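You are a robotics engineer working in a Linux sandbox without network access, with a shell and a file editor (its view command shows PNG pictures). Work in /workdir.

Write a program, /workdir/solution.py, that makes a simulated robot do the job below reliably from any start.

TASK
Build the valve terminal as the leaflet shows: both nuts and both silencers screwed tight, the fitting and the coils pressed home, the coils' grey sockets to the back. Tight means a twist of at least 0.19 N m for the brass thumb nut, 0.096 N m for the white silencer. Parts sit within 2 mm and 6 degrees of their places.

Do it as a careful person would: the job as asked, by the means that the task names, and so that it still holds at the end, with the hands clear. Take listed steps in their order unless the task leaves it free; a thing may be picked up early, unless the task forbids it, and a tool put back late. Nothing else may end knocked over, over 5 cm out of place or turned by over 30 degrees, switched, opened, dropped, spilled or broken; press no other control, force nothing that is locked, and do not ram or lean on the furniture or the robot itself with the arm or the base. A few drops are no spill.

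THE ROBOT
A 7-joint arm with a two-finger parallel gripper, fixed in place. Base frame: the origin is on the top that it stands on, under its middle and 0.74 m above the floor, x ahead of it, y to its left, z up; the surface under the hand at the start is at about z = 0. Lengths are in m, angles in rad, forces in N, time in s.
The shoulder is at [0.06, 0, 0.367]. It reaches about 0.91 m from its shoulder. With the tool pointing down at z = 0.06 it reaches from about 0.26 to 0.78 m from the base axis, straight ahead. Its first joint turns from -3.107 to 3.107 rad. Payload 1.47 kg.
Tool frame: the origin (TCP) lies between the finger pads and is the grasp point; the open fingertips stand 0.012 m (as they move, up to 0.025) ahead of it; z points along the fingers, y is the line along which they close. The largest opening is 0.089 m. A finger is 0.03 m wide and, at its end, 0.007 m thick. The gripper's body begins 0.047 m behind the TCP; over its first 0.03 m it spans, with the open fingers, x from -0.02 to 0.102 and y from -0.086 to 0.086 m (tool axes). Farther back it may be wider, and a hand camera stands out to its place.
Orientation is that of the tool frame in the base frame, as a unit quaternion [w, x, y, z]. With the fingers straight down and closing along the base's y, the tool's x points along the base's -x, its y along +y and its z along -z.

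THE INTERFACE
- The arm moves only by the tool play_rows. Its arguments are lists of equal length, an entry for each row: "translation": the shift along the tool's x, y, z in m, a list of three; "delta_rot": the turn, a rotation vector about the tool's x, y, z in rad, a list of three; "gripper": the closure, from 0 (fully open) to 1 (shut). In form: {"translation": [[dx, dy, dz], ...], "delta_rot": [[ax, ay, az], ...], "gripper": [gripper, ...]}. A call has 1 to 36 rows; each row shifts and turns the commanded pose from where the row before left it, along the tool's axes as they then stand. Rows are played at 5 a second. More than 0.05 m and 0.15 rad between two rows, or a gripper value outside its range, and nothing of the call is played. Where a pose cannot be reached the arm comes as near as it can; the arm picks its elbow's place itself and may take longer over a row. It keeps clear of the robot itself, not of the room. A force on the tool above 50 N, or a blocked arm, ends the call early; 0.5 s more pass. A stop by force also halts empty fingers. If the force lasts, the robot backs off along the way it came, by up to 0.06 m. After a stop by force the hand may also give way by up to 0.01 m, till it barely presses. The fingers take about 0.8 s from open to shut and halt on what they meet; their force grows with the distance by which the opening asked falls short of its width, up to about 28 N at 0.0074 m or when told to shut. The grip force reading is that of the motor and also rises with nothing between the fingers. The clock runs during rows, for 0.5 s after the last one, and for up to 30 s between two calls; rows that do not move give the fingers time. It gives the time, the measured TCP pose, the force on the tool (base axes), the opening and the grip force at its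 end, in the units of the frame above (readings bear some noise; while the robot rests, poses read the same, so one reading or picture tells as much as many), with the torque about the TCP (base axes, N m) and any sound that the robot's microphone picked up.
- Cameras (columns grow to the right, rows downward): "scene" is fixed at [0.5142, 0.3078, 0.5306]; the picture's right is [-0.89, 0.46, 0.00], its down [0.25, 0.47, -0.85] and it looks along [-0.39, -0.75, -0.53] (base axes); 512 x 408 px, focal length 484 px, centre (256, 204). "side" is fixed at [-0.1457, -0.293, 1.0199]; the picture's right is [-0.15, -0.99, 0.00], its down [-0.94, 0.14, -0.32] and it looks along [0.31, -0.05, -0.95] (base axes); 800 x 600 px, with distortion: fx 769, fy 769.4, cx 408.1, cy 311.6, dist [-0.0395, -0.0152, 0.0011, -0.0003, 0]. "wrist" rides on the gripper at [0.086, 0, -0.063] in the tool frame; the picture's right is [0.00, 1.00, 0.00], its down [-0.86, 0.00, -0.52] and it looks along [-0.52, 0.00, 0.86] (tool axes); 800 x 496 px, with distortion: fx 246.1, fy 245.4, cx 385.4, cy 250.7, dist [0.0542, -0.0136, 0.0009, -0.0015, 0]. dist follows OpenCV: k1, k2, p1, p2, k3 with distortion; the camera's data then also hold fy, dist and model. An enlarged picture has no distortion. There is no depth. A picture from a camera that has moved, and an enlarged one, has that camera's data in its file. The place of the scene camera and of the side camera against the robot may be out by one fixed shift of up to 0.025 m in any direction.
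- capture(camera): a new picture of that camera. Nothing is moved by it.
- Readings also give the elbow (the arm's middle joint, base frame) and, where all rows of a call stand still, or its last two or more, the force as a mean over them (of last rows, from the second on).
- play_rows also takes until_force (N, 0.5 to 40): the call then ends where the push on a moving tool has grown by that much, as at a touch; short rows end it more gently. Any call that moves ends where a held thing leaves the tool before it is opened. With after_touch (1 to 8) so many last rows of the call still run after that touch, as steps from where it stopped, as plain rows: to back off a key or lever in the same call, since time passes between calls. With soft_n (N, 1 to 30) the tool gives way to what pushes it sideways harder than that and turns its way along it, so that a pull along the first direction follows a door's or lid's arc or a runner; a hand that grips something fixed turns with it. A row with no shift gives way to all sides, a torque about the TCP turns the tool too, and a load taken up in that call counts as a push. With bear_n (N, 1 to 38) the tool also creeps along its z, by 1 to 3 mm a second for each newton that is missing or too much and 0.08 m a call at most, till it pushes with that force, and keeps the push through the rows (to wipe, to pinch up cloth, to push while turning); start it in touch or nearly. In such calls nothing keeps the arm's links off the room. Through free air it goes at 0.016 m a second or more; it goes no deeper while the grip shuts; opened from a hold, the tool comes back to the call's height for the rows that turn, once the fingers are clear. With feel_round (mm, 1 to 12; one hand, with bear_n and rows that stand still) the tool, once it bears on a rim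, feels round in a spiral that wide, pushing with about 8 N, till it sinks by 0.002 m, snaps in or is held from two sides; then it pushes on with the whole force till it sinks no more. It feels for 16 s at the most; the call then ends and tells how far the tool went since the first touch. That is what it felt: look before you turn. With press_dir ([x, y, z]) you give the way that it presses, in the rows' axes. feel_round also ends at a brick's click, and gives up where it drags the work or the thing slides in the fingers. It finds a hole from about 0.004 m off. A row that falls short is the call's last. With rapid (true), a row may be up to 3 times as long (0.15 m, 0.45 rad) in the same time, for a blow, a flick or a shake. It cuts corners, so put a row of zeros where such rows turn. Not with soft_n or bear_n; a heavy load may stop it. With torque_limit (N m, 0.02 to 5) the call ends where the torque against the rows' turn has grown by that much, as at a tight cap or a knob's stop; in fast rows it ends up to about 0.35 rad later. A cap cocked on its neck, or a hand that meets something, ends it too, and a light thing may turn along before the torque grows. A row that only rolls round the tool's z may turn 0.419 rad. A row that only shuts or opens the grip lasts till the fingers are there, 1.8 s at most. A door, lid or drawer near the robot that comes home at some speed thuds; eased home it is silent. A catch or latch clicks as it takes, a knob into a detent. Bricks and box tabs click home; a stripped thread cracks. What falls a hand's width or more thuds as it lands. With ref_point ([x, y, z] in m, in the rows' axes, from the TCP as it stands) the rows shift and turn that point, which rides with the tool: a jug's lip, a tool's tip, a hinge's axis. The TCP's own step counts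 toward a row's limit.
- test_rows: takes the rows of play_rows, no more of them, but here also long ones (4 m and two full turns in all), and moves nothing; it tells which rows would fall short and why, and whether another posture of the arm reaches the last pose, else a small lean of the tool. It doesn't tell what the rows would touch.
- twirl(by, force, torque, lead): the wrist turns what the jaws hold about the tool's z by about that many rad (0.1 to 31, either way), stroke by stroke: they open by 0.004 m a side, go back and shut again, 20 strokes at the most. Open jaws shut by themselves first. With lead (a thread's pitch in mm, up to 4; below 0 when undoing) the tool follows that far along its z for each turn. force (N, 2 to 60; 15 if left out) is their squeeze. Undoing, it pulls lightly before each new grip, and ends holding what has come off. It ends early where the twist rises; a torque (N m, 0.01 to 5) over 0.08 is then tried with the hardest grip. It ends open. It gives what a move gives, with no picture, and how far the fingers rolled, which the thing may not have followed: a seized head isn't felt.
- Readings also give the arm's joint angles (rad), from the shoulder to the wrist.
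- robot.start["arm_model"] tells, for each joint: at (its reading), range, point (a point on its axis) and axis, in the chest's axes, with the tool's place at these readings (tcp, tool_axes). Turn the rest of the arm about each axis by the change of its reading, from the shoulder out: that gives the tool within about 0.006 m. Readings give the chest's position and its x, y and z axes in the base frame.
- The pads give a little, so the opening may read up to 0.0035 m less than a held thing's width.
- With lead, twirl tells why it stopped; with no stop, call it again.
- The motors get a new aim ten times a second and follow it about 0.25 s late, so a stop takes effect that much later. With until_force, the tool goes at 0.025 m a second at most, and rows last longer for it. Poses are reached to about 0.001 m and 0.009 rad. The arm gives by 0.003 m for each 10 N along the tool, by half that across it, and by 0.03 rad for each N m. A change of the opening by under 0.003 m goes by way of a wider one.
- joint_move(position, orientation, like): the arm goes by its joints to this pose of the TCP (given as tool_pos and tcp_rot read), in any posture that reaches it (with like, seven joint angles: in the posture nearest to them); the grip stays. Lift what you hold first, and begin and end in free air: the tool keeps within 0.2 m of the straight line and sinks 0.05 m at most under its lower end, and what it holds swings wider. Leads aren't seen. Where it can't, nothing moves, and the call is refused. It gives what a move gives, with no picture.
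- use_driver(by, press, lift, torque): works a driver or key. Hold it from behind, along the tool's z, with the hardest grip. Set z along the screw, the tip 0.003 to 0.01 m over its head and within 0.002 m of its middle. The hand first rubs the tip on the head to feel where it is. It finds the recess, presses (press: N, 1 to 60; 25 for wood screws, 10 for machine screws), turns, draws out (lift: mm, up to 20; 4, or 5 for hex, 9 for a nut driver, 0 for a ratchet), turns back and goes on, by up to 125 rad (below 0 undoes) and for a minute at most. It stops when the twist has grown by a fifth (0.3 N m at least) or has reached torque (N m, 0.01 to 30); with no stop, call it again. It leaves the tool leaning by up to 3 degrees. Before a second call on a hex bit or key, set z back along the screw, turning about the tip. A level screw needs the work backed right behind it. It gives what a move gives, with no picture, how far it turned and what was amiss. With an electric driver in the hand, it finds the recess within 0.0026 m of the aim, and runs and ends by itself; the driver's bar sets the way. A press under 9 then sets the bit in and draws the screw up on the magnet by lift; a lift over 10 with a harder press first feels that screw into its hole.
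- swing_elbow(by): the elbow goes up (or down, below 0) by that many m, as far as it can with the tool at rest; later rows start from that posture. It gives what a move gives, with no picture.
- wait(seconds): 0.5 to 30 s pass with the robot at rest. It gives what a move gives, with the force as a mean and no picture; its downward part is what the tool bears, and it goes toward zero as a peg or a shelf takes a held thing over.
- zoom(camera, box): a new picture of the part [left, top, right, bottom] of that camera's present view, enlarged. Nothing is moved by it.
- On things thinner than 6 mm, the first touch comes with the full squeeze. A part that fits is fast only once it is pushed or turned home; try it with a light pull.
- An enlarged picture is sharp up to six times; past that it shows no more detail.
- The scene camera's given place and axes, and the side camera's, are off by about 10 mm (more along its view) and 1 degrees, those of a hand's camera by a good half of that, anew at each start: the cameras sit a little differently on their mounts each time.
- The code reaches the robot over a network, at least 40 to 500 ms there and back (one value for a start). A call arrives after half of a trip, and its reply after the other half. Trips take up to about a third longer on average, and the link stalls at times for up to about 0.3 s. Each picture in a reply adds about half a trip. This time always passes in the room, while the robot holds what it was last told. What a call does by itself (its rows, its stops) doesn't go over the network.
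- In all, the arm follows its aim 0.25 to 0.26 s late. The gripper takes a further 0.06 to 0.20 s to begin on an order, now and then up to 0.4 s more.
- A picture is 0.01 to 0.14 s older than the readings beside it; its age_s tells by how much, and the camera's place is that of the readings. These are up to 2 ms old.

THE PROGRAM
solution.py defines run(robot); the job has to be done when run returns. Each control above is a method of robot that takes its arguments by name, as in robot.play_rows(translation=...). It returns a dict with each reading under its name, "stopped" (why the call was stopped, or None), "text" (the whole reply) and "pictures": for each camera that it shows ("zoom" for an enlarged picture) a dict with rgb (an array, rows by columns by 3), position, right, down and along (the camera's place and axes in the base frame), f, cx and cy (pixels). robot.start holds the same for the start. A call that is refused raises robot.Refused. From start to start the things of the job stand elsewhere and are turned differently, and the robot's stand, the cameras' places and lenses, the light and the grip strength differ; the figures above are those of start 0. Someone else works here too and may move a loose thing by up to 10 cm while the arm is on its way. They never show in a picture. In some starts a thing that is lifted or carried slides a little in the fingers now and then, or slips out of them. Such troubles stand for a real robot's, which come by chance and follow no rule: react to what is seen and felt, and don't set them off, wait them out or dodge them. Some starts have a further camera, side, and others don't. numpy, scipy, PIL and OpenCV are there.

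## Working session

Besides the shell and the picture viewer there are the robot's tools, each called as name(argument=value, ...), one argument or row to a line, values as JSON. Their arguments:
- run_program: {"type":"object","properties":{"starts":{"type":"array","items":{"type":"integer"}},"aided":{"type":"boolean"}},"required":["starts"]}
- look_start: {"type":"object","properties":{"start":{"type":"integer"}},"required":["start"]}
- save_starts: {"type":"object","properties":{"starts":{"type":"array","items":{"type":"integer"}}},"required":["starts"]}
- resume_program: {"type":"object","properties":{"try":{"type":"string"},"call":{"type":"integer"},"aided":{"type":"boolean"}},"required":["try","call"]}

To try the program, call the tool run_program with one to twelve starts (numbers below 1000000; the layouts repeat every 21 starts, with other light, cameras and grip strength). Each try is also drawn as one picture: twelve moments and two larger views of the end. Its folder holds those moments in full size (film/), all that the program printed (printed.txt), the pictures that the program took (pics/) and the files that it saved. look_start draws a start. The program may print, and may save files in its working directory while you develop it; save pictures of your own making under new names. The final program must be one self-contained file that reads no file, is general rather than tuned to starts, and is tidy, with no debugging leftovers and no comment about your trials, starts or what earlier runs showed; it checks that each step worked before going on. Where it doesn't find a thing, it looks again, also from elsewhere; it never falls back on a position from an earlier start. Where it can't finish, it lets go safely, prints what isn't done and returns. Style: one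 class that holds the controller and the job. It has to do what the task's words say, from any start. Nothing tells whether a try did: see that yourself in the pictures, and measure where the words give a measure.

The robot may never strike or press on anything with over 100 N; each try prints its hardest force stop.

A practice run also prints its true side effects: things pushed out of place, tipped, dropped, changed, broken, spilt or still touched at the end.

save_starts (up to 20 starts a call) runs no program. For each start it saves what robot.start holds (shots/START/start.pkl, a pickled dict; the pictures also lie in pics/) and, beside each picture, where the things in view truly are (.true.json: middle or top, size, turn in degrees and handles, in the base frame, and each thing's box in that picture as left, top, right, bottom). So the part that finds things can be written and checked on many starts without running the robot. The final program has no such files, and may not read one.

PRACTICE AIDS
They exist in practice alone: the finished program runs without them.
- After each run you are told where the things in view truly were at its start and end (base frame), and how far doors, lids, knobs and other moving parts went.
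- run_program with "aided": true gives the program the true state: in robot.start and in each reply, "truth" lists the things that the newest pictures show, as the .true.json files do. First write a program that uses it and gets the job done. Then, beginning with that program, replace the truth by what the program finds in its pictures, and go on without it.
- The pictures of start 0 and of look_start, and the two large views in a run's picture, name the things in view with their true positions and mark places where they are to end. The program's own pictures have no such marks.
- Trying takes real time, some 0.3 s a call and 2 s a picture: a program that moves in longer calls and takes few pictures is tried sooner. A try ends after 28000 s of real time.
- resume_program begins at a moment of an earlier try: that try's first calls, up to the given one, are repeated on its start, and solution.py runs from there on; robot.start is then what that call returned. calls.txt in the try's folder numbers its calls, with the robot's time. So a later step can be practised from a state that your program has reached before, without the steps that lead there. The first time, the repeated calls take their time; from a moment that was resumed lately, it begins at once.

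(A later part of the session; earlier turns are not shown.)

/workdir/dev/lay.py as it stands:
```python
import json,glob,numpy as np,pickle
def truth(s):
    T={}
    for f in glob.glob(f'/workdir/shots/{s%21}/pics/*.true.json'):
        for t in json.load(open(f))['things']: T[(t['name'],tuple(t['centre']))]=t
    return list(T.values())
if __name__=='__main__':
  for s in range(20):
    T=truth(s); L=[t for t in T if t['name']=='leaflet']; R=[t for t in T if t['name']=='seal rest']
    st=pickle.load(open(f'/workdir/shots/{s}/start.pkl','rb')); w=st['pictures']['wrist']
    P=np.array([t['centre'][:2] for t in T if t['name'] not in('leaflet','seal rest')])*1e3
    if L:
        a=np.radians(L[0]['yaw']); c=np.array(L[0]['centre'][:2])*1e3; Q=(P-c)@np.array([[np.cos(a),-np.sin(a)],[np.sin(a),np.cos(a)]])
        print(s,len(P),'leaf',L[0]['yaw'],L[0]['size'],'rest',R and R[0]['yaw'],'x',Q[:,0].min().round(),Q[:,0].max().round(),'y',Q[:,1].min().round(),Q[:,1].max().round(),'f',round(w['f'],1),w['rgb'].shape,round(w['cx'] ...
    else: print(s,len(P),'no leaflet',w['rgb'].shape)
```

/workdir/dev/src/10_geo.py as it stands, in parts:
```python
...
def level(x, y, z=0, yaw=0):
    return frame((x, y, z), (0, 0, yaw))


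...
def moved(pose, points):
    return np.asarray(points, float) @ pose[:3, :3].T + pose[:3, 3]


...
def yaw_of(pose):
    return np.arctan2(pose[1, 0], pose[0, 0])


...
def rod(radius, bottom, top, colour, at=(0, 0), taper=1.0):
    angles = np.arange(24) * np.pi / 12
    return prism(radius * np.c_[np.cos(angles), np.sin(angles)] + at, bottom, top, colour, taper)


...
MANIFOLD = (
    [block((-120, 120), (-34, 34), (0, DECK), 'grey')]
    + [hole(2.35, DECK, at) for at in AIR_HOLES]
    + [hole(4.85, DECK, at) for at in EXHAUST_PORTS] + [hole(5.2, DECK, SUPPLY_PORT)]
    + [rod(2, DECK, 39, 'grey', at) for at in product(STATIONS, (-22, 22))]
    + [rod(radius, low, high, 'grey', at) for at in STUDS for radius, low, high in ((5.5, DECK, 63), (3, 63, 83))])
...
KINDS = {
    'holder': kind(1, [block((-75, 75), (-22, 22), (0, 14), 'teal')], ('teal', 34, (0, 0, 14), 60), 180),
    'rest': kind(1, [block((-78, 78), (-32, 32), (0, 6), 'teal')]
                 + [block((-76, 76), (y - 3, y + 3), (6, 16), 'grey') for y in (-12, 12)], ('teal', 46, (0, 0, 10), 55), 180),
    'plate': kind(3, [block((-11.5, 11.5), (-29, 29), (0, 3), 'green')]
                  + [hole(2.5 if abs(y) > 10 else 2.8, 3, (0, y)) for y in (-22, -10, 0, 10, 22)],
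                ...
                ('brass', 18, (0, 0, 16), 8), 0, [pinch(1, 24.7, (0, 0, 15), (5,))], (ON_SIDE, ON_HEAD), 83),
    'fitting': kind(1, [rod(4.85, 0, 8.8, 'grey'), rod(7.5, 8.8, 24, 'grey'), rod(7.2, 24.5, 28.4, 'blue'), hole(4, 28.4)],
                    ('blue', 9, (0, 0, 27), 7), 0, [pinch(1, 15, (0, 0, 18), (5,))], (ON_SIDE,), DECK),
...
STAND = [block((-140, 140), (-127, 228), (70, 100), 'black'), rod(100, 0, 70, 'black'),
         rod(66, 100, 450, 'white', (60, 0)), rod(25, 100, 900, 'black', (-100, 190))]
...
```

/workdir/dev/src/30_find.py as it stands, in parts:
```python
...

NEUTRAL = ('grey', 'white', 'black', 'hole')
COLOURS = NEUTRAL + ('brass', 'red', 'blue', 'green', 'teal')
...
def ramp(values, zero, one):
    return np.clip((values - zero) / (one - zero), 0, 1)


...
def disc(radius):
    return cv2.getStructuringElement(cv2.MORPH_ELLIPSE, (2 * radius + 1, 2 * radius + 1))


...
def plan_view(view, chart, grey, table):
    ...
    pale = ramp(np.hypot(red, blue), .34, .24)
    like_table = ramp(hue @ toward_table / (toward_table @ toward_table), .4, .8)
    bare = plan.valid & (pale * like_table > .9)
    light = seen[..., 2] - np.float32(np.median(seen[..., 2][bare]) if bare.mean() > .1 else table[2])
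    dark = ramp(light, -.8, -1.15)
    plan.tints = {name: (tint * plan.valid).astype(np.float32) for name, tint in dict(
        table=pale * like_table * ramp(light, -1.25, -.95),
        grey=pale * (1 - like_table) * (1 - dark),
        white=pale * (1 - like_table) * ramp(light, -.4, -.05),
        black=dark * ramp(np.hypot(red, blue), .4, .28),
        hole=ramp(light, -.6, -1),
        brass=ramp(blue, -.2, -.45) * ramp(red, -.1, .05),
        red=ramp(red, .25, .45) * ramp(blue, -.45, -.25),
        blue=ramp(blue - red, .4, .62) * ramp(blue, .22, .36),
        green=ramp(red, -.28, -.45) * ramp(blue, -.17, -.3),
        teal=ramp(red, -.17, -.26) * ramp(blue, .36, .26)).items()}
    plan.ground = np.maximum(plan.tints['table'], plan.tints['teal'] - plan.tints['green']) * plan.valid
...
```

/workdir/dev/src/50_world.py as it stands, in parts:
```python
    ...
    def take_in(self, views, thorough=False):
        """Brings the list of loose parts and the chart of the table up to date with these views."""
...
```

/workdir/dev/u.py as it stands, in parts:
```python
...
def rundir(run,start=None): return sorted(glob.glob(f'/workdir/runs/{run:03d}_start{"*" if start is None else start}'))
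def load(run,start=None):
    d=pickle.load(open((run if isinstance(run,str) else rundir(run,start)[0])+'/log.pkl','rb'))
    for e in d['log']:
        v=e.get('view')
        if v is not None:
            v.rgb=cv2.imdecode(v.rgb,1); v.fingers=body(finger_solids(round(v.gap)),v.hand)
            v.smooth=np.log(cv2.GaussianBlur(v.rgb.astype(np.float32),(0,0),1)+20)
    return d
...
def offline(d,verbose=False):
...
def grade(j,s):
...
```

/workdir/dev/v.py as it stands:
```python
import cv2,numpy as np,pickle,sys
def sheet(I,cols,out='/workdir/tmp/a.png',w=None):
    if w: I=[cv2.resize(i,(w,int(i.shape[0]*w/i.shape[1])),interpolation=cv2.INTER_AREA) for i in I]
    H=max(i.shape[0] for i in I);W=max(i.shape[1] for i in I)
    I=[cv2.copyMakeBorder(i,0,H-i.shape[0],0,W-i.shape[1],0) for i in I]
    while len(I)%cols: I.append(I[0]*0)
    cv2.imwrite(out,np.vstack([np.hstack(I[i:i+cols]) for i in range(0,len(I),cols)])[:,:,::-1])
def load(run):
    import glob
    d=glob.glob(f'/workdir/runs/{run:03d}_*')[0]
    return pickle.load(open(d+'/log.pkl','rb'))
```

```bash
cd /workdir; cat dev/u.py; cat tmp/q.py; cat dev/base0.py; cat dev/e9.py | head -150
```

```text
import os; os.environ["OMP_NUM_THREADS"]=os.environ["OPENBLAS_NUM_THREADS"]="1"; os.environ["MALLOC_TRIM_THRESHOLD_"]="1000000000"
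import sys,glob,pickle,json,time
sys.path.insert(0,'/workdir/dev')
exec(''.join(open(f).read() for f in sorted(glob.glob('/workdir/dev/src/*.py'))))
from v import sheet
np.set_printoptions(precision=2, suppress=True, linewidth=200)
def rundir(run,start=None): return sorted(glob.glob(f'/workdir/runs/{run:03d}_start{"*" if start is None else start}'))
def load(run,start=None):
    d=pickle.load(open((run if isinstance(run,str) else rundir(run,start)[0])+'/log.pkl','rb'))
    for e in d['log']:
        v=e.get('view')
        if v is not None:
            v.rgb=cv2.imdecode(v.rgb,1); v.fingers=body(finger_solids(round(v.gap)),v.hand)
            v.smooth=np.log(cv2.GaussianBlur(v.rgb.astype(np.float32),(0,0),1)+20)
    return d
def ortho(views,M,xs,ys,z=0):
    G=lattice(ys[::-1],xs,[z])[:,[1,0,2]]; W=moved(M,G); best=np.full(len(G),1e9); out=np.zeros((len(G),3),np.uint8)
    for v in views:
        px=project(v,W); d=norm(W[:,:2]-v.pose[:2,3],axis=1); k=inside(v,px)&(d<best)
        out[k]=sample(v.rgb,px.reshape(len(ys),len(xs),2)).reshape(-1,3)[k]; best[k]=d[k]
    return out.reshape(len(ys),len(xs),3)
def draw(view,things,others=(),gain=1.3,col=(255,0,0)):
    im=np.clip(view.rgb*gain,0,255).astype(np.uint8); eye=view.pose[:3,3]
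    for t in things:
        P,_=contour(t,eye,1.); P=P[~covered(P,eye,[t,view.fingers,*others])]
        for u in project(view,P): cv2.circle(im,tuple(np.round(np.clip(u,-9,9999)*4).astype(int)),4,col,-1,shift=2)
    return im
def picview(f,mount_error=np.eye(4)):
    j=json.load(open(f[:-4]+'.json')); rgb=cv2.imread(f)[:,:,::-1].copy(); given=ValveTerminalJob.camera_of(j)
    mount=frame((86,0,-63),turn_of(np.array([[0,1,0],[-0.8559,0,-0.5172],[-0.5172,0,0.8559]]).T))
    return Record(rgb=rgb,focal=j['f'],centre=np.array([j['cx'],j['cy']]),smooth=np.log(cv2.GaussianBlur(rgb.astype(np.float32),(0,0),1)+20),given=given,pose=given@mount_error,fingers=body(finger_solids(89),given@inv(mount)))
import lay
KIND={'green seal plate':'plate','clamp bar':'bar','black solenoid coil':'coil','brass thumb nut':'nut','white silencer':'silencer','blue supply fitting':'fitting','seal rest':'rest','fitting holder':'holder'}
def true_parts(s):
    out=[]
    for t in lay.truth(s):
        k=KIND.get(t['name'],t['name'])
        if k in KINDS:
            P=level(t['centre'][0]*1e3,t['centre'][1]*1e3,t['foot_top_z'][0]*1e3,np.radians(t['yaw']))
            if k=='coil': P=P@frame((0,-5,0))
            if not any(o.kind==k and norm(o.pose-P)<5 for o in out): out.append(Record(kind=k,name=k,tilt=t.get('tilt'),solids=KINDS[k].solids,pose=P))
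    return out

def offline(d,verbose=False):
    j=ValveTerminalJob.__new__(ValveTerminalJob); M=d['manifold']; j.manifold=body(MANIFOLD+MANIFOLD_TRIM,M); j.stand=body(STAND,np.eye(4)); j.loose=[]; j.mounted=[]
    j.chart=level(*CHART_ORIGIN)@inv(M); j.clutter=np.ones(CHART_SIZE[::-1],bool); j.N=[]
    G=lattice(np.arange(-110,110,4.),np.arange(-28,28,4.),[30])
    j.grey=np.median([np.median(hues(sample(e['view'].rgb,project(e['view'],moved(e['pose'],G))[None]))[0],0) for e in d['log'] if e['tag'][0]=='cal'],0)
    j.V=[e['view'] for e in d['log'] if e['tag'][0]=='scan' and e['view']]
    j.table=np.median(np.concatenate([hues(v.rgb[::8,::8]).reshape(-1,3) for v in j.V]),0)
    j.note=lambda *w,**k:(j.N.append(w),verbose and print(*[round(float(x),2) if isinstance(x,(float,np.floating)) else x for x in w]))
    return j
def grade(j,s):
    T=true_parts(s); out=[]
    for p in j.loose:
        m=moved(p.pose,middle_of(p.solids)); c=[t for t in T if t.name==p.name]
        if not c: continue
        t=min(c,key=lambda t:norm(t.pose[:2,3]-m[:2])); per=KINDS[p.name].period
        e=norm((m-(t.pose[:3,3] if t.tilt else moved(t.pose,middle_of(t.solids))))[:2]); a=abs(np.degrees((yaw_of(p.pose)-yaw_of(t.pose)+per/2)%per-per/2)) if per else 0; tl=np.degrees(np.arccos(np.clip(p.pose[2,2],-1,1)))
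        if e>4 or a>4 or tl>5 or t.tilt: out.append(f'{p.name} e{e:.0f} a{a:.0f} tilt{tl:.0f}/{t.tilt}')
    return out+['MISSING '+k for k in KINDS if len(j.parts(k))<KINDS[k].count]
exec(open('/workdir/dev/u.py').read())
for s in map(int,sys.argv[1:]):
    j=offline(load(16,s)); t=time.time(); j.take_in(j.V)
    F=[w for w in j.N if w[0]=='found']; G=[w for w in j.N if w[0]=='guess' and not any(norm(w[3][:2]-f[3][:2])<12 and w[1]==f[1] for f in F)]
    print(s,round(time.time()-t),grade(j,s),'low',sorted([(round(float(w[2]),2),w[1]) for w in F])[:3],'false',sorted([(round(float(w[4]+w[5]),2),w[1]) for w in G if w[1]!='holder'])[-2:],flush=True)
import numpy as np, time, pickle, cv2
from scipy.spatial.transform import Rotation as Rot
np.set_printoptions(precision=4,suppress=True,linewidth=160)
def Rq(q): return Rot.from_quat([q[1],q[2],q[3],q[0]]).as_matrix()
def qR(R):
    x,y,z,w=Rot.from_matrix(R).as_quat(); return [w,x,y,z]
def rv(w): return cv2.Rodrigues(np.asarray(w,float))[0]
def lg(R): return Rot.from_matrix(R).as_rotvec()
def tool(yaw,pitch=0):
    """yaw: heading of the tool's x (camera side)."""
    c,s=np.cos(yaw),np.sin(yaw)
    return np.array([[c,s,0],[s,-c,0],[0,0,-1.]])@rv([0,pitch,0])
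class Arm:
    def __init__(s,robot):
        s.robot=robot; st=robot.start; s.r=st
        s.p=np.array(st['tool_pos']); s.R=Rq(st['tcp_rot']); s.g=0.
        s.log=[]
        m=st.get('arm_model')
        if m:
            s.at=np.array(m['at']); s.rng=np.array(m['range']); s.pt=np.array(m['point'])+st['chest position']; s.ax=np.array(m['axis']); s.ax/=np.linalg.norm(s.ax,axis=1)[:,None]
            s.t0=np.array(m['tcp'])+st['chest position']; s.R0=np.array(m['tool_axes']).T
    def fk(s,q):
        R=np.eye(3); t=np.zeros(3); P=[];A=[]
        for i in range(7):
            P.append(R@s.pt[i]+t);A.append(R@s.ax[i])
            Ri=rv(s.ax[i]*(q[i]-s.at[i])); t=t+R@(s.pt[i]-Ri@s.pt[i]); R=R@Ri
        return R@s.t0+t,R@s.R0,np.array(P),np.array(A)
    def ik(s,p,R):
        az=np.arctan2(p[1],p[0]-0.06); yaw=np.arctan2(R[1,0],R[0,0])
        q=np.array([az,0.2,0,1.9,0,1.0,(az-yaw+np.pi)%(2*np.pi)-np.pi])
        for it in range(60):
            t,Rc,P,A=s.fk(q); e=np.r_[p-t,lg(R@Rc.T)]
            if np.linalg.norm(e)<1e-4: break
            J=np.vstack([np.cross(A,t-P).T,A.T]); J[:,2]=0
            dq=J.T@np.linalg.solve(J@J.T+1e-4*np.eye(6),e); dq*=min(1,0.4/np.abs(dq).max())
            q=q+dq; q[6]=(q[6]+np.pi)%(2*np.pi)-np.pi; q[:6]=np.clip(q[:6],s.rng[:6,0],s.rng[:6,1])
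        return q,np.linalg.norm(e)
    def keep(s,r):
        if 'tool_pos' in r: s.r=r
        return r
    @property
    def mp(s): return np.array(s.r['tool_pos'])
    @property
    def mR(s): return Rq(s.r['tcp_rot'])
    def jump(s,p,R):
        p=np.array(p,float); q,e=s.ik(p,R); t=time.time(); c=s.r['clock']
        try: r=s.keep(s.robot.joint_move(position=p.tolist(),orientation=qR(R),like=q.tolist()))
        except s.robot.Refused as x:
            print('refused',p,q,e,x); return None
        s.p,s.R=p,R
        print('jump',round(time.time()-t,1),round(r['clock']-c,1),'e',round(e,4),'err',(s.mp-p)*1e3,lg(R.T@s.mR),'dq',np.array(r['joint angles'])-q,r['stopped'])
        return r
    def goto(s,p,R=None,g=None,step=0.04,hold=0,quiet=False,**kw):
        R=s.R if R is None else R; s.g=s.g if g is None else g
        p=np.array(p,float); w=lg(s.R.T@R); d=p-s.p
        n=int(max(1,np.ceil(np.linalg.norm(d)/step),np.ceil(np.linalg.norm(w)/0.14)))
        T=[];Rc=s.R
        for i in range(n):
            T.append((Rc.T@d/n).tolist()); Rc=Rc@rv(w/n)
        r=s.keep(s.robot.play_rows(translation=T+[[0,0,0]]*hold,delta_rot=[(w/n).tolist()]*n+[[0,0,0]]*hold,gripper=[s.g]*(n+hold),**kw))
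        s.p,s.R=p,R
        if not quiet: print('goto',n,'err',(s.mp-p)*1e3,lg(R.T@s.mR),r['stopped'])
        return r
    def snap(s,box=None,cam='wrist',tag=''):
        r=s.robot.zoom(camera=cam,box=box) if box is not None else s.robot.capture(camera=cam)
        pic=dict(list(r['pictures'].values())[0]); pic.update(tp=s.mp,tq=s.r['tcp_rot'],q=s.r['joint angles'],gap=s.r['finger_gap'],tag=tag,cam=cam,box=box)
        s.log.append(pic); return pic
    def save(s): pickle.dump(s.log,open('log.pkl','wb'))
CAMP=np.array([0.086,0,-0.063]); CAMR=np.array([[0,1,0],[-0.8559,0,-0.5172],[-0.5172,0,0.8559]]).T
def view(a,X,az,el,D,size,tag,off=0.0):
    """camera at azimuth az / elevation el from X; optical axis off rad steeper"""
    X=np.array(X); c=X+D*np.array([np.cos(az)*np.cos(el),np.sin(az)*np.cos(el),np.sin(el)])
    pitch=-(np.pi/2-np.radians(31.14)-(el+off))
    R=tool(az,pitch); p=c-R@CAMP
    q,e=a.ik(p,R)
    if e>1e-3 or abs(q[6])>3.0: print('no ik',tag,az,el); return
    if a.mp[2]<0.2: a.goto(a.p+[0,0,0.2-a.p[2]],quiet=True)
    up=np.array([0,0,max(0,0.2-p[2])])
    if a.jump(p+up,R) is None: return
    a.goto(p,hold=2,quiet=True)
    x=CAMR.T@(a.mR.T@(X-a.mp)-CAMP); u=385.4+246*x[0]/x[2]; v=250.7+246*x[1]/x[2]-7; h=max(41,246*size/x[2]/2)
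    a.snap([u-h*1.61,v-h,u+h*1.61,v+h],tag=tag); a.log[-1]['X']=X
def tip(gap): return np.interp(gap,[0,.0126,.022,.04,.062,.0886],[.0244,.0252,.0253,.0241,.0207,.0123])
def G(gap): return float(np.clip(1-gap/.0887,0,1))
def show(a,tag):
    r=a.r; t=r['text'].split('\n'); k=[l for l in t if not l.startswith(('clock','tool_pos','tcp_rot','ft_force','wrist_torque','finger_','joint','elbow','chest','mean force'))]
    print(tag,'t',r['clock'],(a.mp*1e3).round(1),'F',r.get('mean force',r['ft_force']),'gap',r['finger_gap'],r['finger_force'],[l[:16] if 'commanded' in l else l for l in k])
def qjump(a,p,R,like=None):
    p=np.array(p,float); q=a.ik(p,R)[0] if like is None else np.array(like)
    a.keep(a.robot.joint_move(position=p.tolist(),orientation=qR(R),like=q.tolist())); a.p,a.R=p,R
def fine(a,p,R):
    for i in range(4):
        qjump(a,p,R,a.r['joint angles'])
        if np.linalg.norm((a.mp-p)[:2])<.00035: break
def touch(a,d,f,**kw):
    p0=a.p.copy(); d=np.array(d,float); r=a.goto(a.p+d,quiet=True,until_force=f,**kw)
    if r['stopped']: u=d/np.linalg.norm(d); a.p=p0+u*((a.mp-p0)@u)
    return r
def pick(a,xy,yaw,ztip,w,opening,g=1.0):
    R=tool(yaw); p=np.array([*xy,ztip+tip(w)])
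    a.goto(a.p+[0,0,max(0,0.17-a.p[2])],quiet=True); qjump(a,[*xy,0.17],R); a.goto(p+[0,0,.002],g=G(opening),quiet=True); fine(a,p,R); 
    a.goto(p,g=g,hold=3,quiet=True); off=a.mR.T@(np.array([*xy,0])-a.mp); a.snap([265,250,505,400],tag='held')
    a.goto([*xy,0.17],quiet=True); a.snap([265,250,505,400],tag='held'); return off
MAN=np.array([.4545,-.0992,0]); MY=-.7847
def man(x,y,z): return MAN+rv([0,0,MY])@np.array([x,y,z])/1e3
def over(a,X,yaw,off,clear=.003):
    R=tool(yaw); off=off*[1,0,1]; p=X-R@off
    qjump(a,[*p[:2],0.18],R); a.goto(p+[0,0,clear+.003],quiet=True); fine(a,p+[0,0,clear],R); a.snap([265,230,505,380],tag='over'); return p
def bear(a,f,n=5,**kw):
    a.keep(a.robot.play_rows(translation=[[0,0,0]]*n,delta_rot=[[0,0,0]]*n,gripper=[a.g]*n,bear_n=f,**kw)); a.p=a.mp
def leave(a,gap):
    a.goto(a.p,g=G(gap),hold=2,quiet=True); a.goto(a.p+[0,0,.04],quiet=True); a.snap([265,150,505,300],tag='left')
def run(robot):
    a=Arm(robot); r=np.radians
    def tw(t,f=28,by=3):
        a.keep(robot.twirl(by=by,lead=1.0,torque=t,force=f)); print(t,f,a.r['clock'],a.r['tool_pos'][2],a.r['text'].split('\n')[12:])
    for t in (.22,.25,.25,.28,.32,.36,.42,.5): tw(t)
    tw(.25,60); tw(.25,60)
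    a.p,a.R=a.mp,a.mR; a.goto(a.p+[0,0,.06],quiet=True)
    off=pick(a,[.342,-.1875],r(-100),.011,.0197,.04)
    p=over(a,man(104,6,30),r(-100),off); touch(a,[0,0,-.012],4); print('  depth',(p-a.mp)*1e3)
    tw(.13,40,30)
    for t in (.13,.13,.15,.17,.2,.24,.3,.4): tw(t,40)
```

View /workdir/start0/pics/000_scene.png

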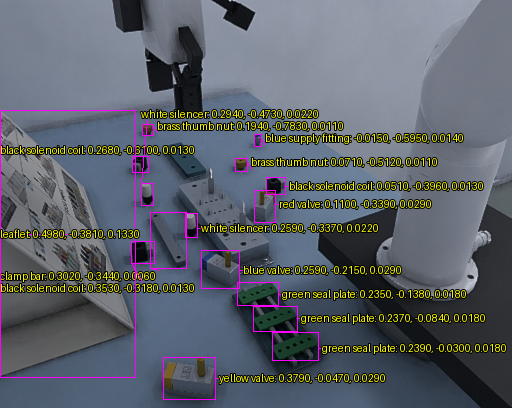

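View /workdir/start0/pics/000_wrist.png

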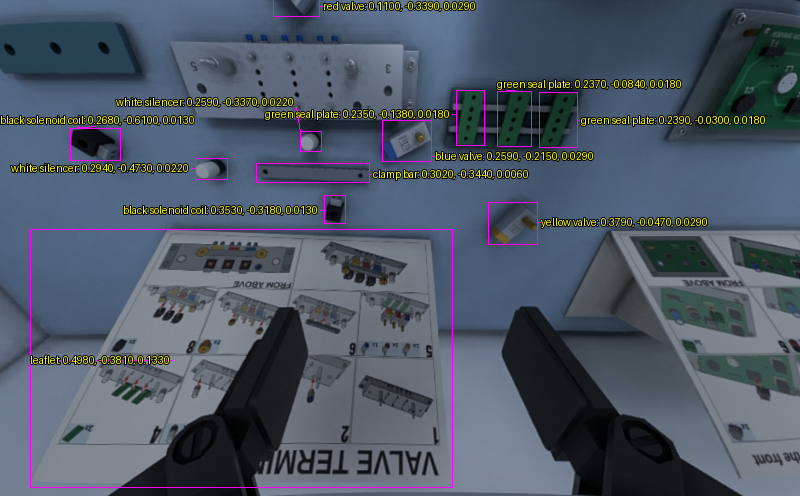

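```bash
cd /workdir; cat dev/lay.py; cat > tmp/a.py <<'E'
exec(open('/workdir/dev/u.py').read())
for s in range(20):
    st=pickle.load(open(f'/workdir/shots/{s}/start.pkl','rb'))
    T=lay.truth(s); m=[t for t in T if 'manifold' in t['name']]
    if s==0: print(sorted({t['name'] for t in T})); print(np.array(st['arm_model']['point'])*1e3, st['arm_model']['at'],st['arm_model']['range'],st['arm_model']['tcp'])
    if not m: print(s,'no manifold', st['tool_pos']); continue
    m=m[0]; M=level(m['centre'][0]*1e3,m['centre'][1]*1e3,0,np.radians(m['yaw']))
    print(s,'tcp',np.array(st['tool_pos'])*1e3,st['tcp_rot'],'M',M[:2,3].round(),m['yaw'],'tcp in M',moved(inv(M),np.array(st['tool_pos'])*1e3)[:2].round(),'sh',moved(inv(M),(60,0,0))[:2].round())
E
python3 tmp/a.py
```

```text
import json,glob,numpy as np,pickle
def truth(s):
    T={}
    for f in glob.glob(f'/workdir/shots/{s%21}/pics/*.true.json'):
        for t in json.load(open(f))['things']: T[(t['name'],tuple(t['centre']))]=t
    return list(T.values())
if __name__=='__main__':
  for s in range(20):
    T=truth(s); L=[t for t in T if t['name']=='leaflet']; R=[t for t in T if t['name']=='seal rest']
    st=pickle.load(open(f'/workdir/shots/{s}/start.pkl','rb')); w=st['pictures']['wrist']
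    P=np.array([t['centre'][:2] for t in T if t['name'] not in('leaflet','seal rest')])*1e3
    if L:
        a=np.radians(L[0]['yaw']); c=np.array(L[0]['centre'][:2])*1e3; Q=(P-c)@np.array([[np.cos(a),-np.sin(a)],[np.sin(a),np.cos(a)]])
        print(s,len(P),'leaf',L[0]['yaw'],L[0]['size'],'rest',R and R[0]['yaw'],'x',Q[:,0].min().round(),Q[:,0].max().round(),'y',Q[:,1].min().round(),Q[:,1].max().round(),'f',round(w['f'],1),w['rgb'].shape,round(w['cx']),round(w['cy']))
    else: print(s,len(P),'no leaflet',w['rgb'].shape)
['black solenoid coil', 'blue supply fitting', 'blue valve', 'brass thumb nut', 'clamp bar', 'green seal plate', 'leaflet', 'red valve', 'white silencer', 'yellow valve']
[[  60.     0.     0. ]
 [  60.     0.     0. ]
 [ -21.    93.2  265.8]
 [  13.4   60.2  287.8]
 [ 248.9 -178.8  184.4]
 [ 248.9 -178.8  184.4]
 [ 301.8 -233.5   87.4]] [-0.85573, -0.43494, 0.08098, 2.52619, 0.03927, 1.04947, 2.33996] [[-3.05433, 3.05433], [-2.02458, 2.05949], [-3.05433, 3.05433], [-0.05236, 3.15905], [-3.05433, 3.05433], [-1.65806, 3.10669], [-3.05433, 3.05433]] [0.3017, -0.2334, -0.0624]
0 no manifold [0.3016, -0.2336, 0.3046]
1 no manifold [0.3994, 0.2831, 0.3779]
2 no manifold [0.4636, -0.2171, 0.2918]
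3 no manifold [0.4501, -0.1088, 0.2757]
4 no manifold [0.2515, -0.4064, 0.3176]
5 no manifold [0.4277, 0.2326, 0.347]
6 no manifold [0.3804, -0.343, 0.359]
7 no manifold [0.4522, 0.0981, 0.2812]
8 no manifold [0.4894, 0.2136, 0.2884]
9 no manifold [0.3979, 0.3562, 0.3387]
10 no manifold [0.4026, 0.2283, 0.3743]
11 no manifold [-0.0728, -0.4824, 0.288]
12 no manifold [0.315, -0.2271, 0.3072]
13 no manifold [0.4594, -0.0587, 0.3204]
14 no manifold [0.4506, 0.2865, 0.2739]
15 no manifold [0.4563, -0.0788, 0.335]
16 no manifold [-0.1444, -0.4831, 0.3027]
17 no manifold [0.4624, -0.0135, 0.2842]
18 no manifold [0.4406, 0.1419, 0.3306]
19 no manifold [0.4626, -0.0205, 0.3227]
```

```bash
cd /workdir; cat > tmp/a.py <<'E'
exec(open('/workdir/dev/u.py').read())
for s in range(20):
    st=pickle.load(open(f'/workdir/shots/{s}/start.pkl','rb'))
    T=lay.truth(s); L=[t for t in T if t['name']=='leaflet']
    tcp=np.array(st['tool_pos'])*1e3
    P=np.array([t['centre'][:2] for t in T if t['name'] not in('leaflet','seal rest')])*1e3
    line=f"{s} tcp {tcp.round()} q {st['tcp_rot']} parts mean {P.mean(0).round()}"
    if rundir(16,s):
        M=pickle.load(open(rundir(16,s)[0]+'/log.pkl','rb'))['manifold']
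        line+=f" M {M[:2,3].round()} {np.degrees(yaw_of(M)):.0f} tcp in M {moved(inv(M),tcp)[:2].round()} sh {moved(inv(M),(60,0,0))[:2].round()}"
    print(line)
E
python3 tmp/a.py
```

```text
0 tcp [ 302. -234.  305.] q [0.0, 0.0, 1.0, 0.0] parts mean [ 216. -348.]
1 tcp [399. 283. 378.] q [0.0, 0.0, 1.0, 0.0] parts mean [ 521. -126.] M [ 455. -101.] -45 tcp in M [-311.  233.] sh [-351. -207.]
2 tcp [ 464. -217.  292.] q [0.0, 0.0, 1.0, 0.0] parts mean [463. -84.]
3 tcp [ 450. -109.  276.] q [0.0, -0.001, 1.0, 0.0] parts mean [ 499. -139.] M [ 489. -137.] -45 tcp in M [-47.  -8.] sh [-400. -206.]
4 tcp [ 252. -406.  318.] q [0.0, -0.001, 1.0, 0.0] parts mean [ 477. -190.] M [ 524. -172.] -45 tcp in M [ -28. -359.] sh [-450. -205.]
5 tcp [428. 233. 347.] q [0.001, 0.0, 1.0, 0.0] parts mean [411.  99.] M [394. 112.] -135 tcp in M [-109.  -61.] sh [ 316. -157.]
6 tcp [ 380. -343.  359.] q [0.0, 0.0, 1.0, 0.0] parts mean [ 498. -200.]
7 tcp [452.  98. 281.] q [0.0, 0.0, 1.0, 0.0] parts mean [493. -91.]
8 tcp [489. 214. 288.] q [0.0, 0.0, 1.0, 0.0] parts mean [462.  14.]
9 tcp [398. 356. 339.] q [0.0, 0.0, 1.0, 0.0] parts mean [427. 235.]
10 tcp [403. 228. 374.] q [0.0, 0.0, 1.0, 0.0] parts mean [476. -73.]
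11 tcp [ -73. -482.  288.] q [0.0, 0.0, 1.0, 0.0] parts mean [ 252. -302.] M [ 250. -294.] -90 tcp in M [ 188. -323.] sh [-294. -189.]
12 tcp [ 315. -227.  307.] q [0.0, 0.0, 1.0, 0.0] parts mean [ 464. -183.] M [ 454. -171.] -45 tcp in M [ -59. -137.] sh [-400. -157.]
13 tcp [459. -59. 320.] q [0.0, 0.0, 1.0, 0.0] parts mean [ 298. -326.]
14 tcp [451. 286. 274.] q [0.0, 0.0, 1.0, 0.0] parts mean [468. -43.] M [418. -65.] -45 tcp in M [-224.  272.] sh [-300. -207.]
15 tcp [456. -79. 335.] q [0.0, -0.001, 1.0, 0.0] parts mean [398. -97.]
16 tcp [-144. -483.  303.] q [0.0, 0.0, 1.0, 0.0] parts mean [ 219. -331.] M [ 200. -294.] -90 tcp in M [ 190. -344.] sh [-293. -140.]Traceback (most recent call last):
  File "/workdir/tmp/a.py", line 10, in <module>
    line+=f" M {M[:2,3].round()} {np.degrees(yaw_of(M)):.0f} tcp in M {moved(inv(M),tcp)[:2].round()} sh {moved(inv(M),(60,0,0))[:2].round()}"
                ~^^^^^^
TypeError: 'NoneType' object is not subscriptable
```

```bash
cd /workdir; python3 - <<'E'
import re
p='dev/src/10_geo.py'; s=open(p).read()
s=s.replace("(6, 16), 'grey') for y in (-12, 12)]","(6, 16), 'steel') for y in (-12, 12)]")
s=s.replace("[rod(4.85, 0, 8.8, 'grey'), rod(7.5, 8.8, 24, 'grey')","[rod(4.85, 0, 8.8, 'steel'), rod(7.5, 8.8, 24, 'steel')")
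open(p,'w').write(s)
p='dev/src/30_find.py'; s=open(p).read()
s=s.replace("NEUTRAL = ('grey', 'white',","NEUTRAL = ('grey', 'steel', 'white',")
s=s.replace("        white=pale","        steel=.9 * ramp(np.hypot(red, blue), .5, .36),\n        white=pale")
open(p,'w').write(s)
E
cat > tmp/q.py <<'E'
exec(open('/workdir/dev/u.py').read())
for s in map(int,sys.argv[1:]):
    j=offline(load(16,s)); t=time.time(); j.take_in(j.V)
    F=[w for w in j.N if w[0]=='found']; G=[w for w in j.N if w[0]=='guess' and not any(norm(w[3][:2]-f[3][:2])<12 and w[1]==f[1] for f in F)]
    print(s,round(time.time()-t),grade(j,s),'low',sorted([(round(float(w[2]),2),w[1]) for w in F])[:3],'false',sorted([(round(float(w[4]+w[5]),2),w[1]) for w in G if w[1]!='holder'])[-2:],[(w[1],round(float(w[4]),2),round(float(w[5]),2)) for w in j.N if w[0]=='guess' and w[1] in('fitting','rest')][:6],flush=True)
    pickle.dump(dict(clutter=j.clutter,loose=[(p.name,p.pose) for p in j.loose],M=j.manifold.pose),open(f'/workdir/tmp/w{s}.pkl','wb'))
E
(python3 tmp/q.py 1 3 4 5 11 > tmp/o1 &  python3 tmp/q.py 12 14 16 19 > tmp/o2; wait); cat tmp/o1 tmp/o2; grep -h mount runs/016*/trace.txt
```

```text
1 56 ['MISSING fitting', 'MISSING coil'] low [(1.2, 'rest'), (1.34, 'silencer'), (1.34, 'silencer')] false [(0.87, 'fitting'), (1.01, 'bar')] [('rest', 0.77, 0.44), ('rest', 0.73, 0.37), ('rest', 0.72, 0.42), ('rest', 0.72, 0.43), ('fitting', 0.49, 0.38)]
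3 47 [] low [(1.35, 'silencer'), (1.4, 'silencer'), (1.48, 'nut')] false [(1.11, 'yellow valve'), (1.19, 'fitting')] [('rest', 0.76, 0.49), ('rest', 0.77, 0.57), ('rest', 0.78, 0.71), ('fitting', 0.53, 0.31), ('fitting', 0.88, 0.62), ('fitting', 0.51, 0.44)]
4 50 ['fitting e19 a0 tilt96/0', 'MISSING silencer'] low [(1.21, 'red valve'), (1.25, 'fitting'), (1.32, 'holder')] false [(1.24, 'fitting'), (1.24, 'fitting')] [('rest', 0.77, 0.59), ('rest', 0.69, 0.51), ('rest', 0.69, 0.5), ('rest', 0.63, 0.44), ('rest', 0.63, 0.45), ('fitting', 0.66, 0.5)]
5 26 ['MISSING rest', 'MISSING blue valve'] low [(1.26, 'holder'), (1.41, 'red valve'), (1.41, 'silencer')] false [(1.37, 'bar'), (1.37, 'bar')] [('rest', 0.55, 0.13), ('rest', 0.77, 0.19), ('fitting', 0.91, 0.56)]
11 28 ['holder e7 a0 tilt0/0', 'coil e1 a9 tilt0/0', 'silencer e1 a0 tilt92/93'] low [(1.21, 'rest'), (1.37, 'red valve'), (1.44, 'holder')] false [(1.08, 'fitting'), (1.1, 'coil')] [('rest', 0.75, 0.46), ('rest', 0.75, 0.47), ('fitting', 0.64, 0.44), ('fitting', 0.84, 0.77)]
12 63 ['coil e144 a90 tilt0/0'] low [(1.21, 'coil'), (1.36, 'rest'), (1.4, 'coil')] false [(1.0, 'fitting'), (1.12, 'bar')] [('rest', 0.75, 0.61), ('rest', 0.7, 0.5), ('rest', 0.7, 0.5), ('rest', 0.65, 0.39), ('rest', 0.65, 0.39), ('fitting', 0.65, 0.36)]
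14 55 ['silencer e4 a0 tilt84/65'] low [(1.14, 'silencer'), (1.29, 'blue valve'), (1.29, 'fitting')] false [(1.21, 'fitting'), (1.28, 'fitting')] [('rest', 0.69, 0.48), ('rest', 0.77, 0.46), ('rest', 0.77, 0.56), ('fitting', 0.51, 0.24), ('fitting', 0.49, 0.4), ('fitting', 0.63, 0.38)]
16 37 [] low [(1.09, 'rest'), (1.35, 'fitting'), (1.4, 'blue valve')] false [(1.18, 'bar')] [('rest', 0.73, 0.37), ('fitting', 0.86, 0.47), ('fitting', 0.86, 0.47), ('fitting', 0.88, 0.47), ('fitting', 0.83, 0.52)]
19 32 [] low [(1.27, 'rest'), (1.34, 'fitting'), (1.38, 'silencer')] false [(0.95, 'rest'), (0.97, 'rest')] [('rest', 0.67, 0.3), ('rest', 0.76, 0.51), ('rest', 0.6, 0.35), ('fitting', 0.87, 0.45), ('fitting', 0.88, 0.46), ('fitting', 0.88, 0.44)]
[29] mount [5.26 2.94 4.69] [-10.91  11.89   3.97] [ 454.99 -101.3 ] -0.783 0.19
[36] mount [-3.93 -0.91  8.36] [ -4.29  14.73 -13.76] [ 249.63 -293.67] -1.568 0.11
[25] mount [ -0.99  -1.49 -10.32] [ 3.97  3.99 -1.06] [ 453.62 -171.45] -0.784 0.119
[40] mount [ 1.59 -0.92 -2.78] [-4.07 -1.5  -3.99] [418.31 -64.63] -0.782 0.128
[33] mount [-2.83  2.85 -0.04] [10.35 -7.73  3.24] [ 199.89 -293.57] -1.573 0.121
[32] mount [ 3.37  3.81 -5.65] [ 2.69 -7.02  5.01] [ 419.04 -136.8 ] -0.784 0.143
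[35] mount [-0.13  1.22 -7.32] [ 4.52 -7.52 -8.74] [ 488.94 -136.88] -0.785 0.114
[74] mount [-4.37 -0.57  5.49] [ -4.58  11.49 -10.62] [ 523.92 -171.63] -0.781 0.116
[41] mount [-2.68 -5.01 -3.34] [ 0.13 10.46  3.38] [394.27 112.34] -2.355 0.124
```

```bash
cd /workdir; cat > tmp/a.py <<'E'
exec(open('/workdir/dev/u.py').read())
ims=[]
for s in (1,3,4,5,11,14):
    w=pickle.load(open(f'/workdir/tmp/w{s}.pkl','rb')); chart=level(*CHART_ORIGIN)@inv(w['M'])
    im=np.full((*w['clutter'].shape,3),255,np.uint8); im[w['clutter']]=(200,200,200)
    im[cv2.morphologyEx(np.uint8(w['clutter']),cv2.MORPH_OPEN,disc(3))>0]=(90,90,90)
    for solids,pose,c in [(KINDS[n].solids,p,(255,0,0)) for n,p in w['loose']]+[(MANIFOLD,w['M'],(0,0,255)),(STAND,np.eye(4),(0,160,0))]:
        for so in solids: cv2.polylines(im,[cv2.convexHull(moved(chart@pose,so.corners)[:,:2].astype(np.int32))],True,c,3)
    ims.append(cv2.resize(im[::-1],None,fx=.36,fy=.36,interpolation=cv2.INTER_AREA))
cv2.imwrite('tmp/a.png',np.vstack([np.hstack(ims[:3]),np.hstack(ims[3:])])[:,:,::-1])
E
python3 tmp/a.py
```

```text
(no output)
```

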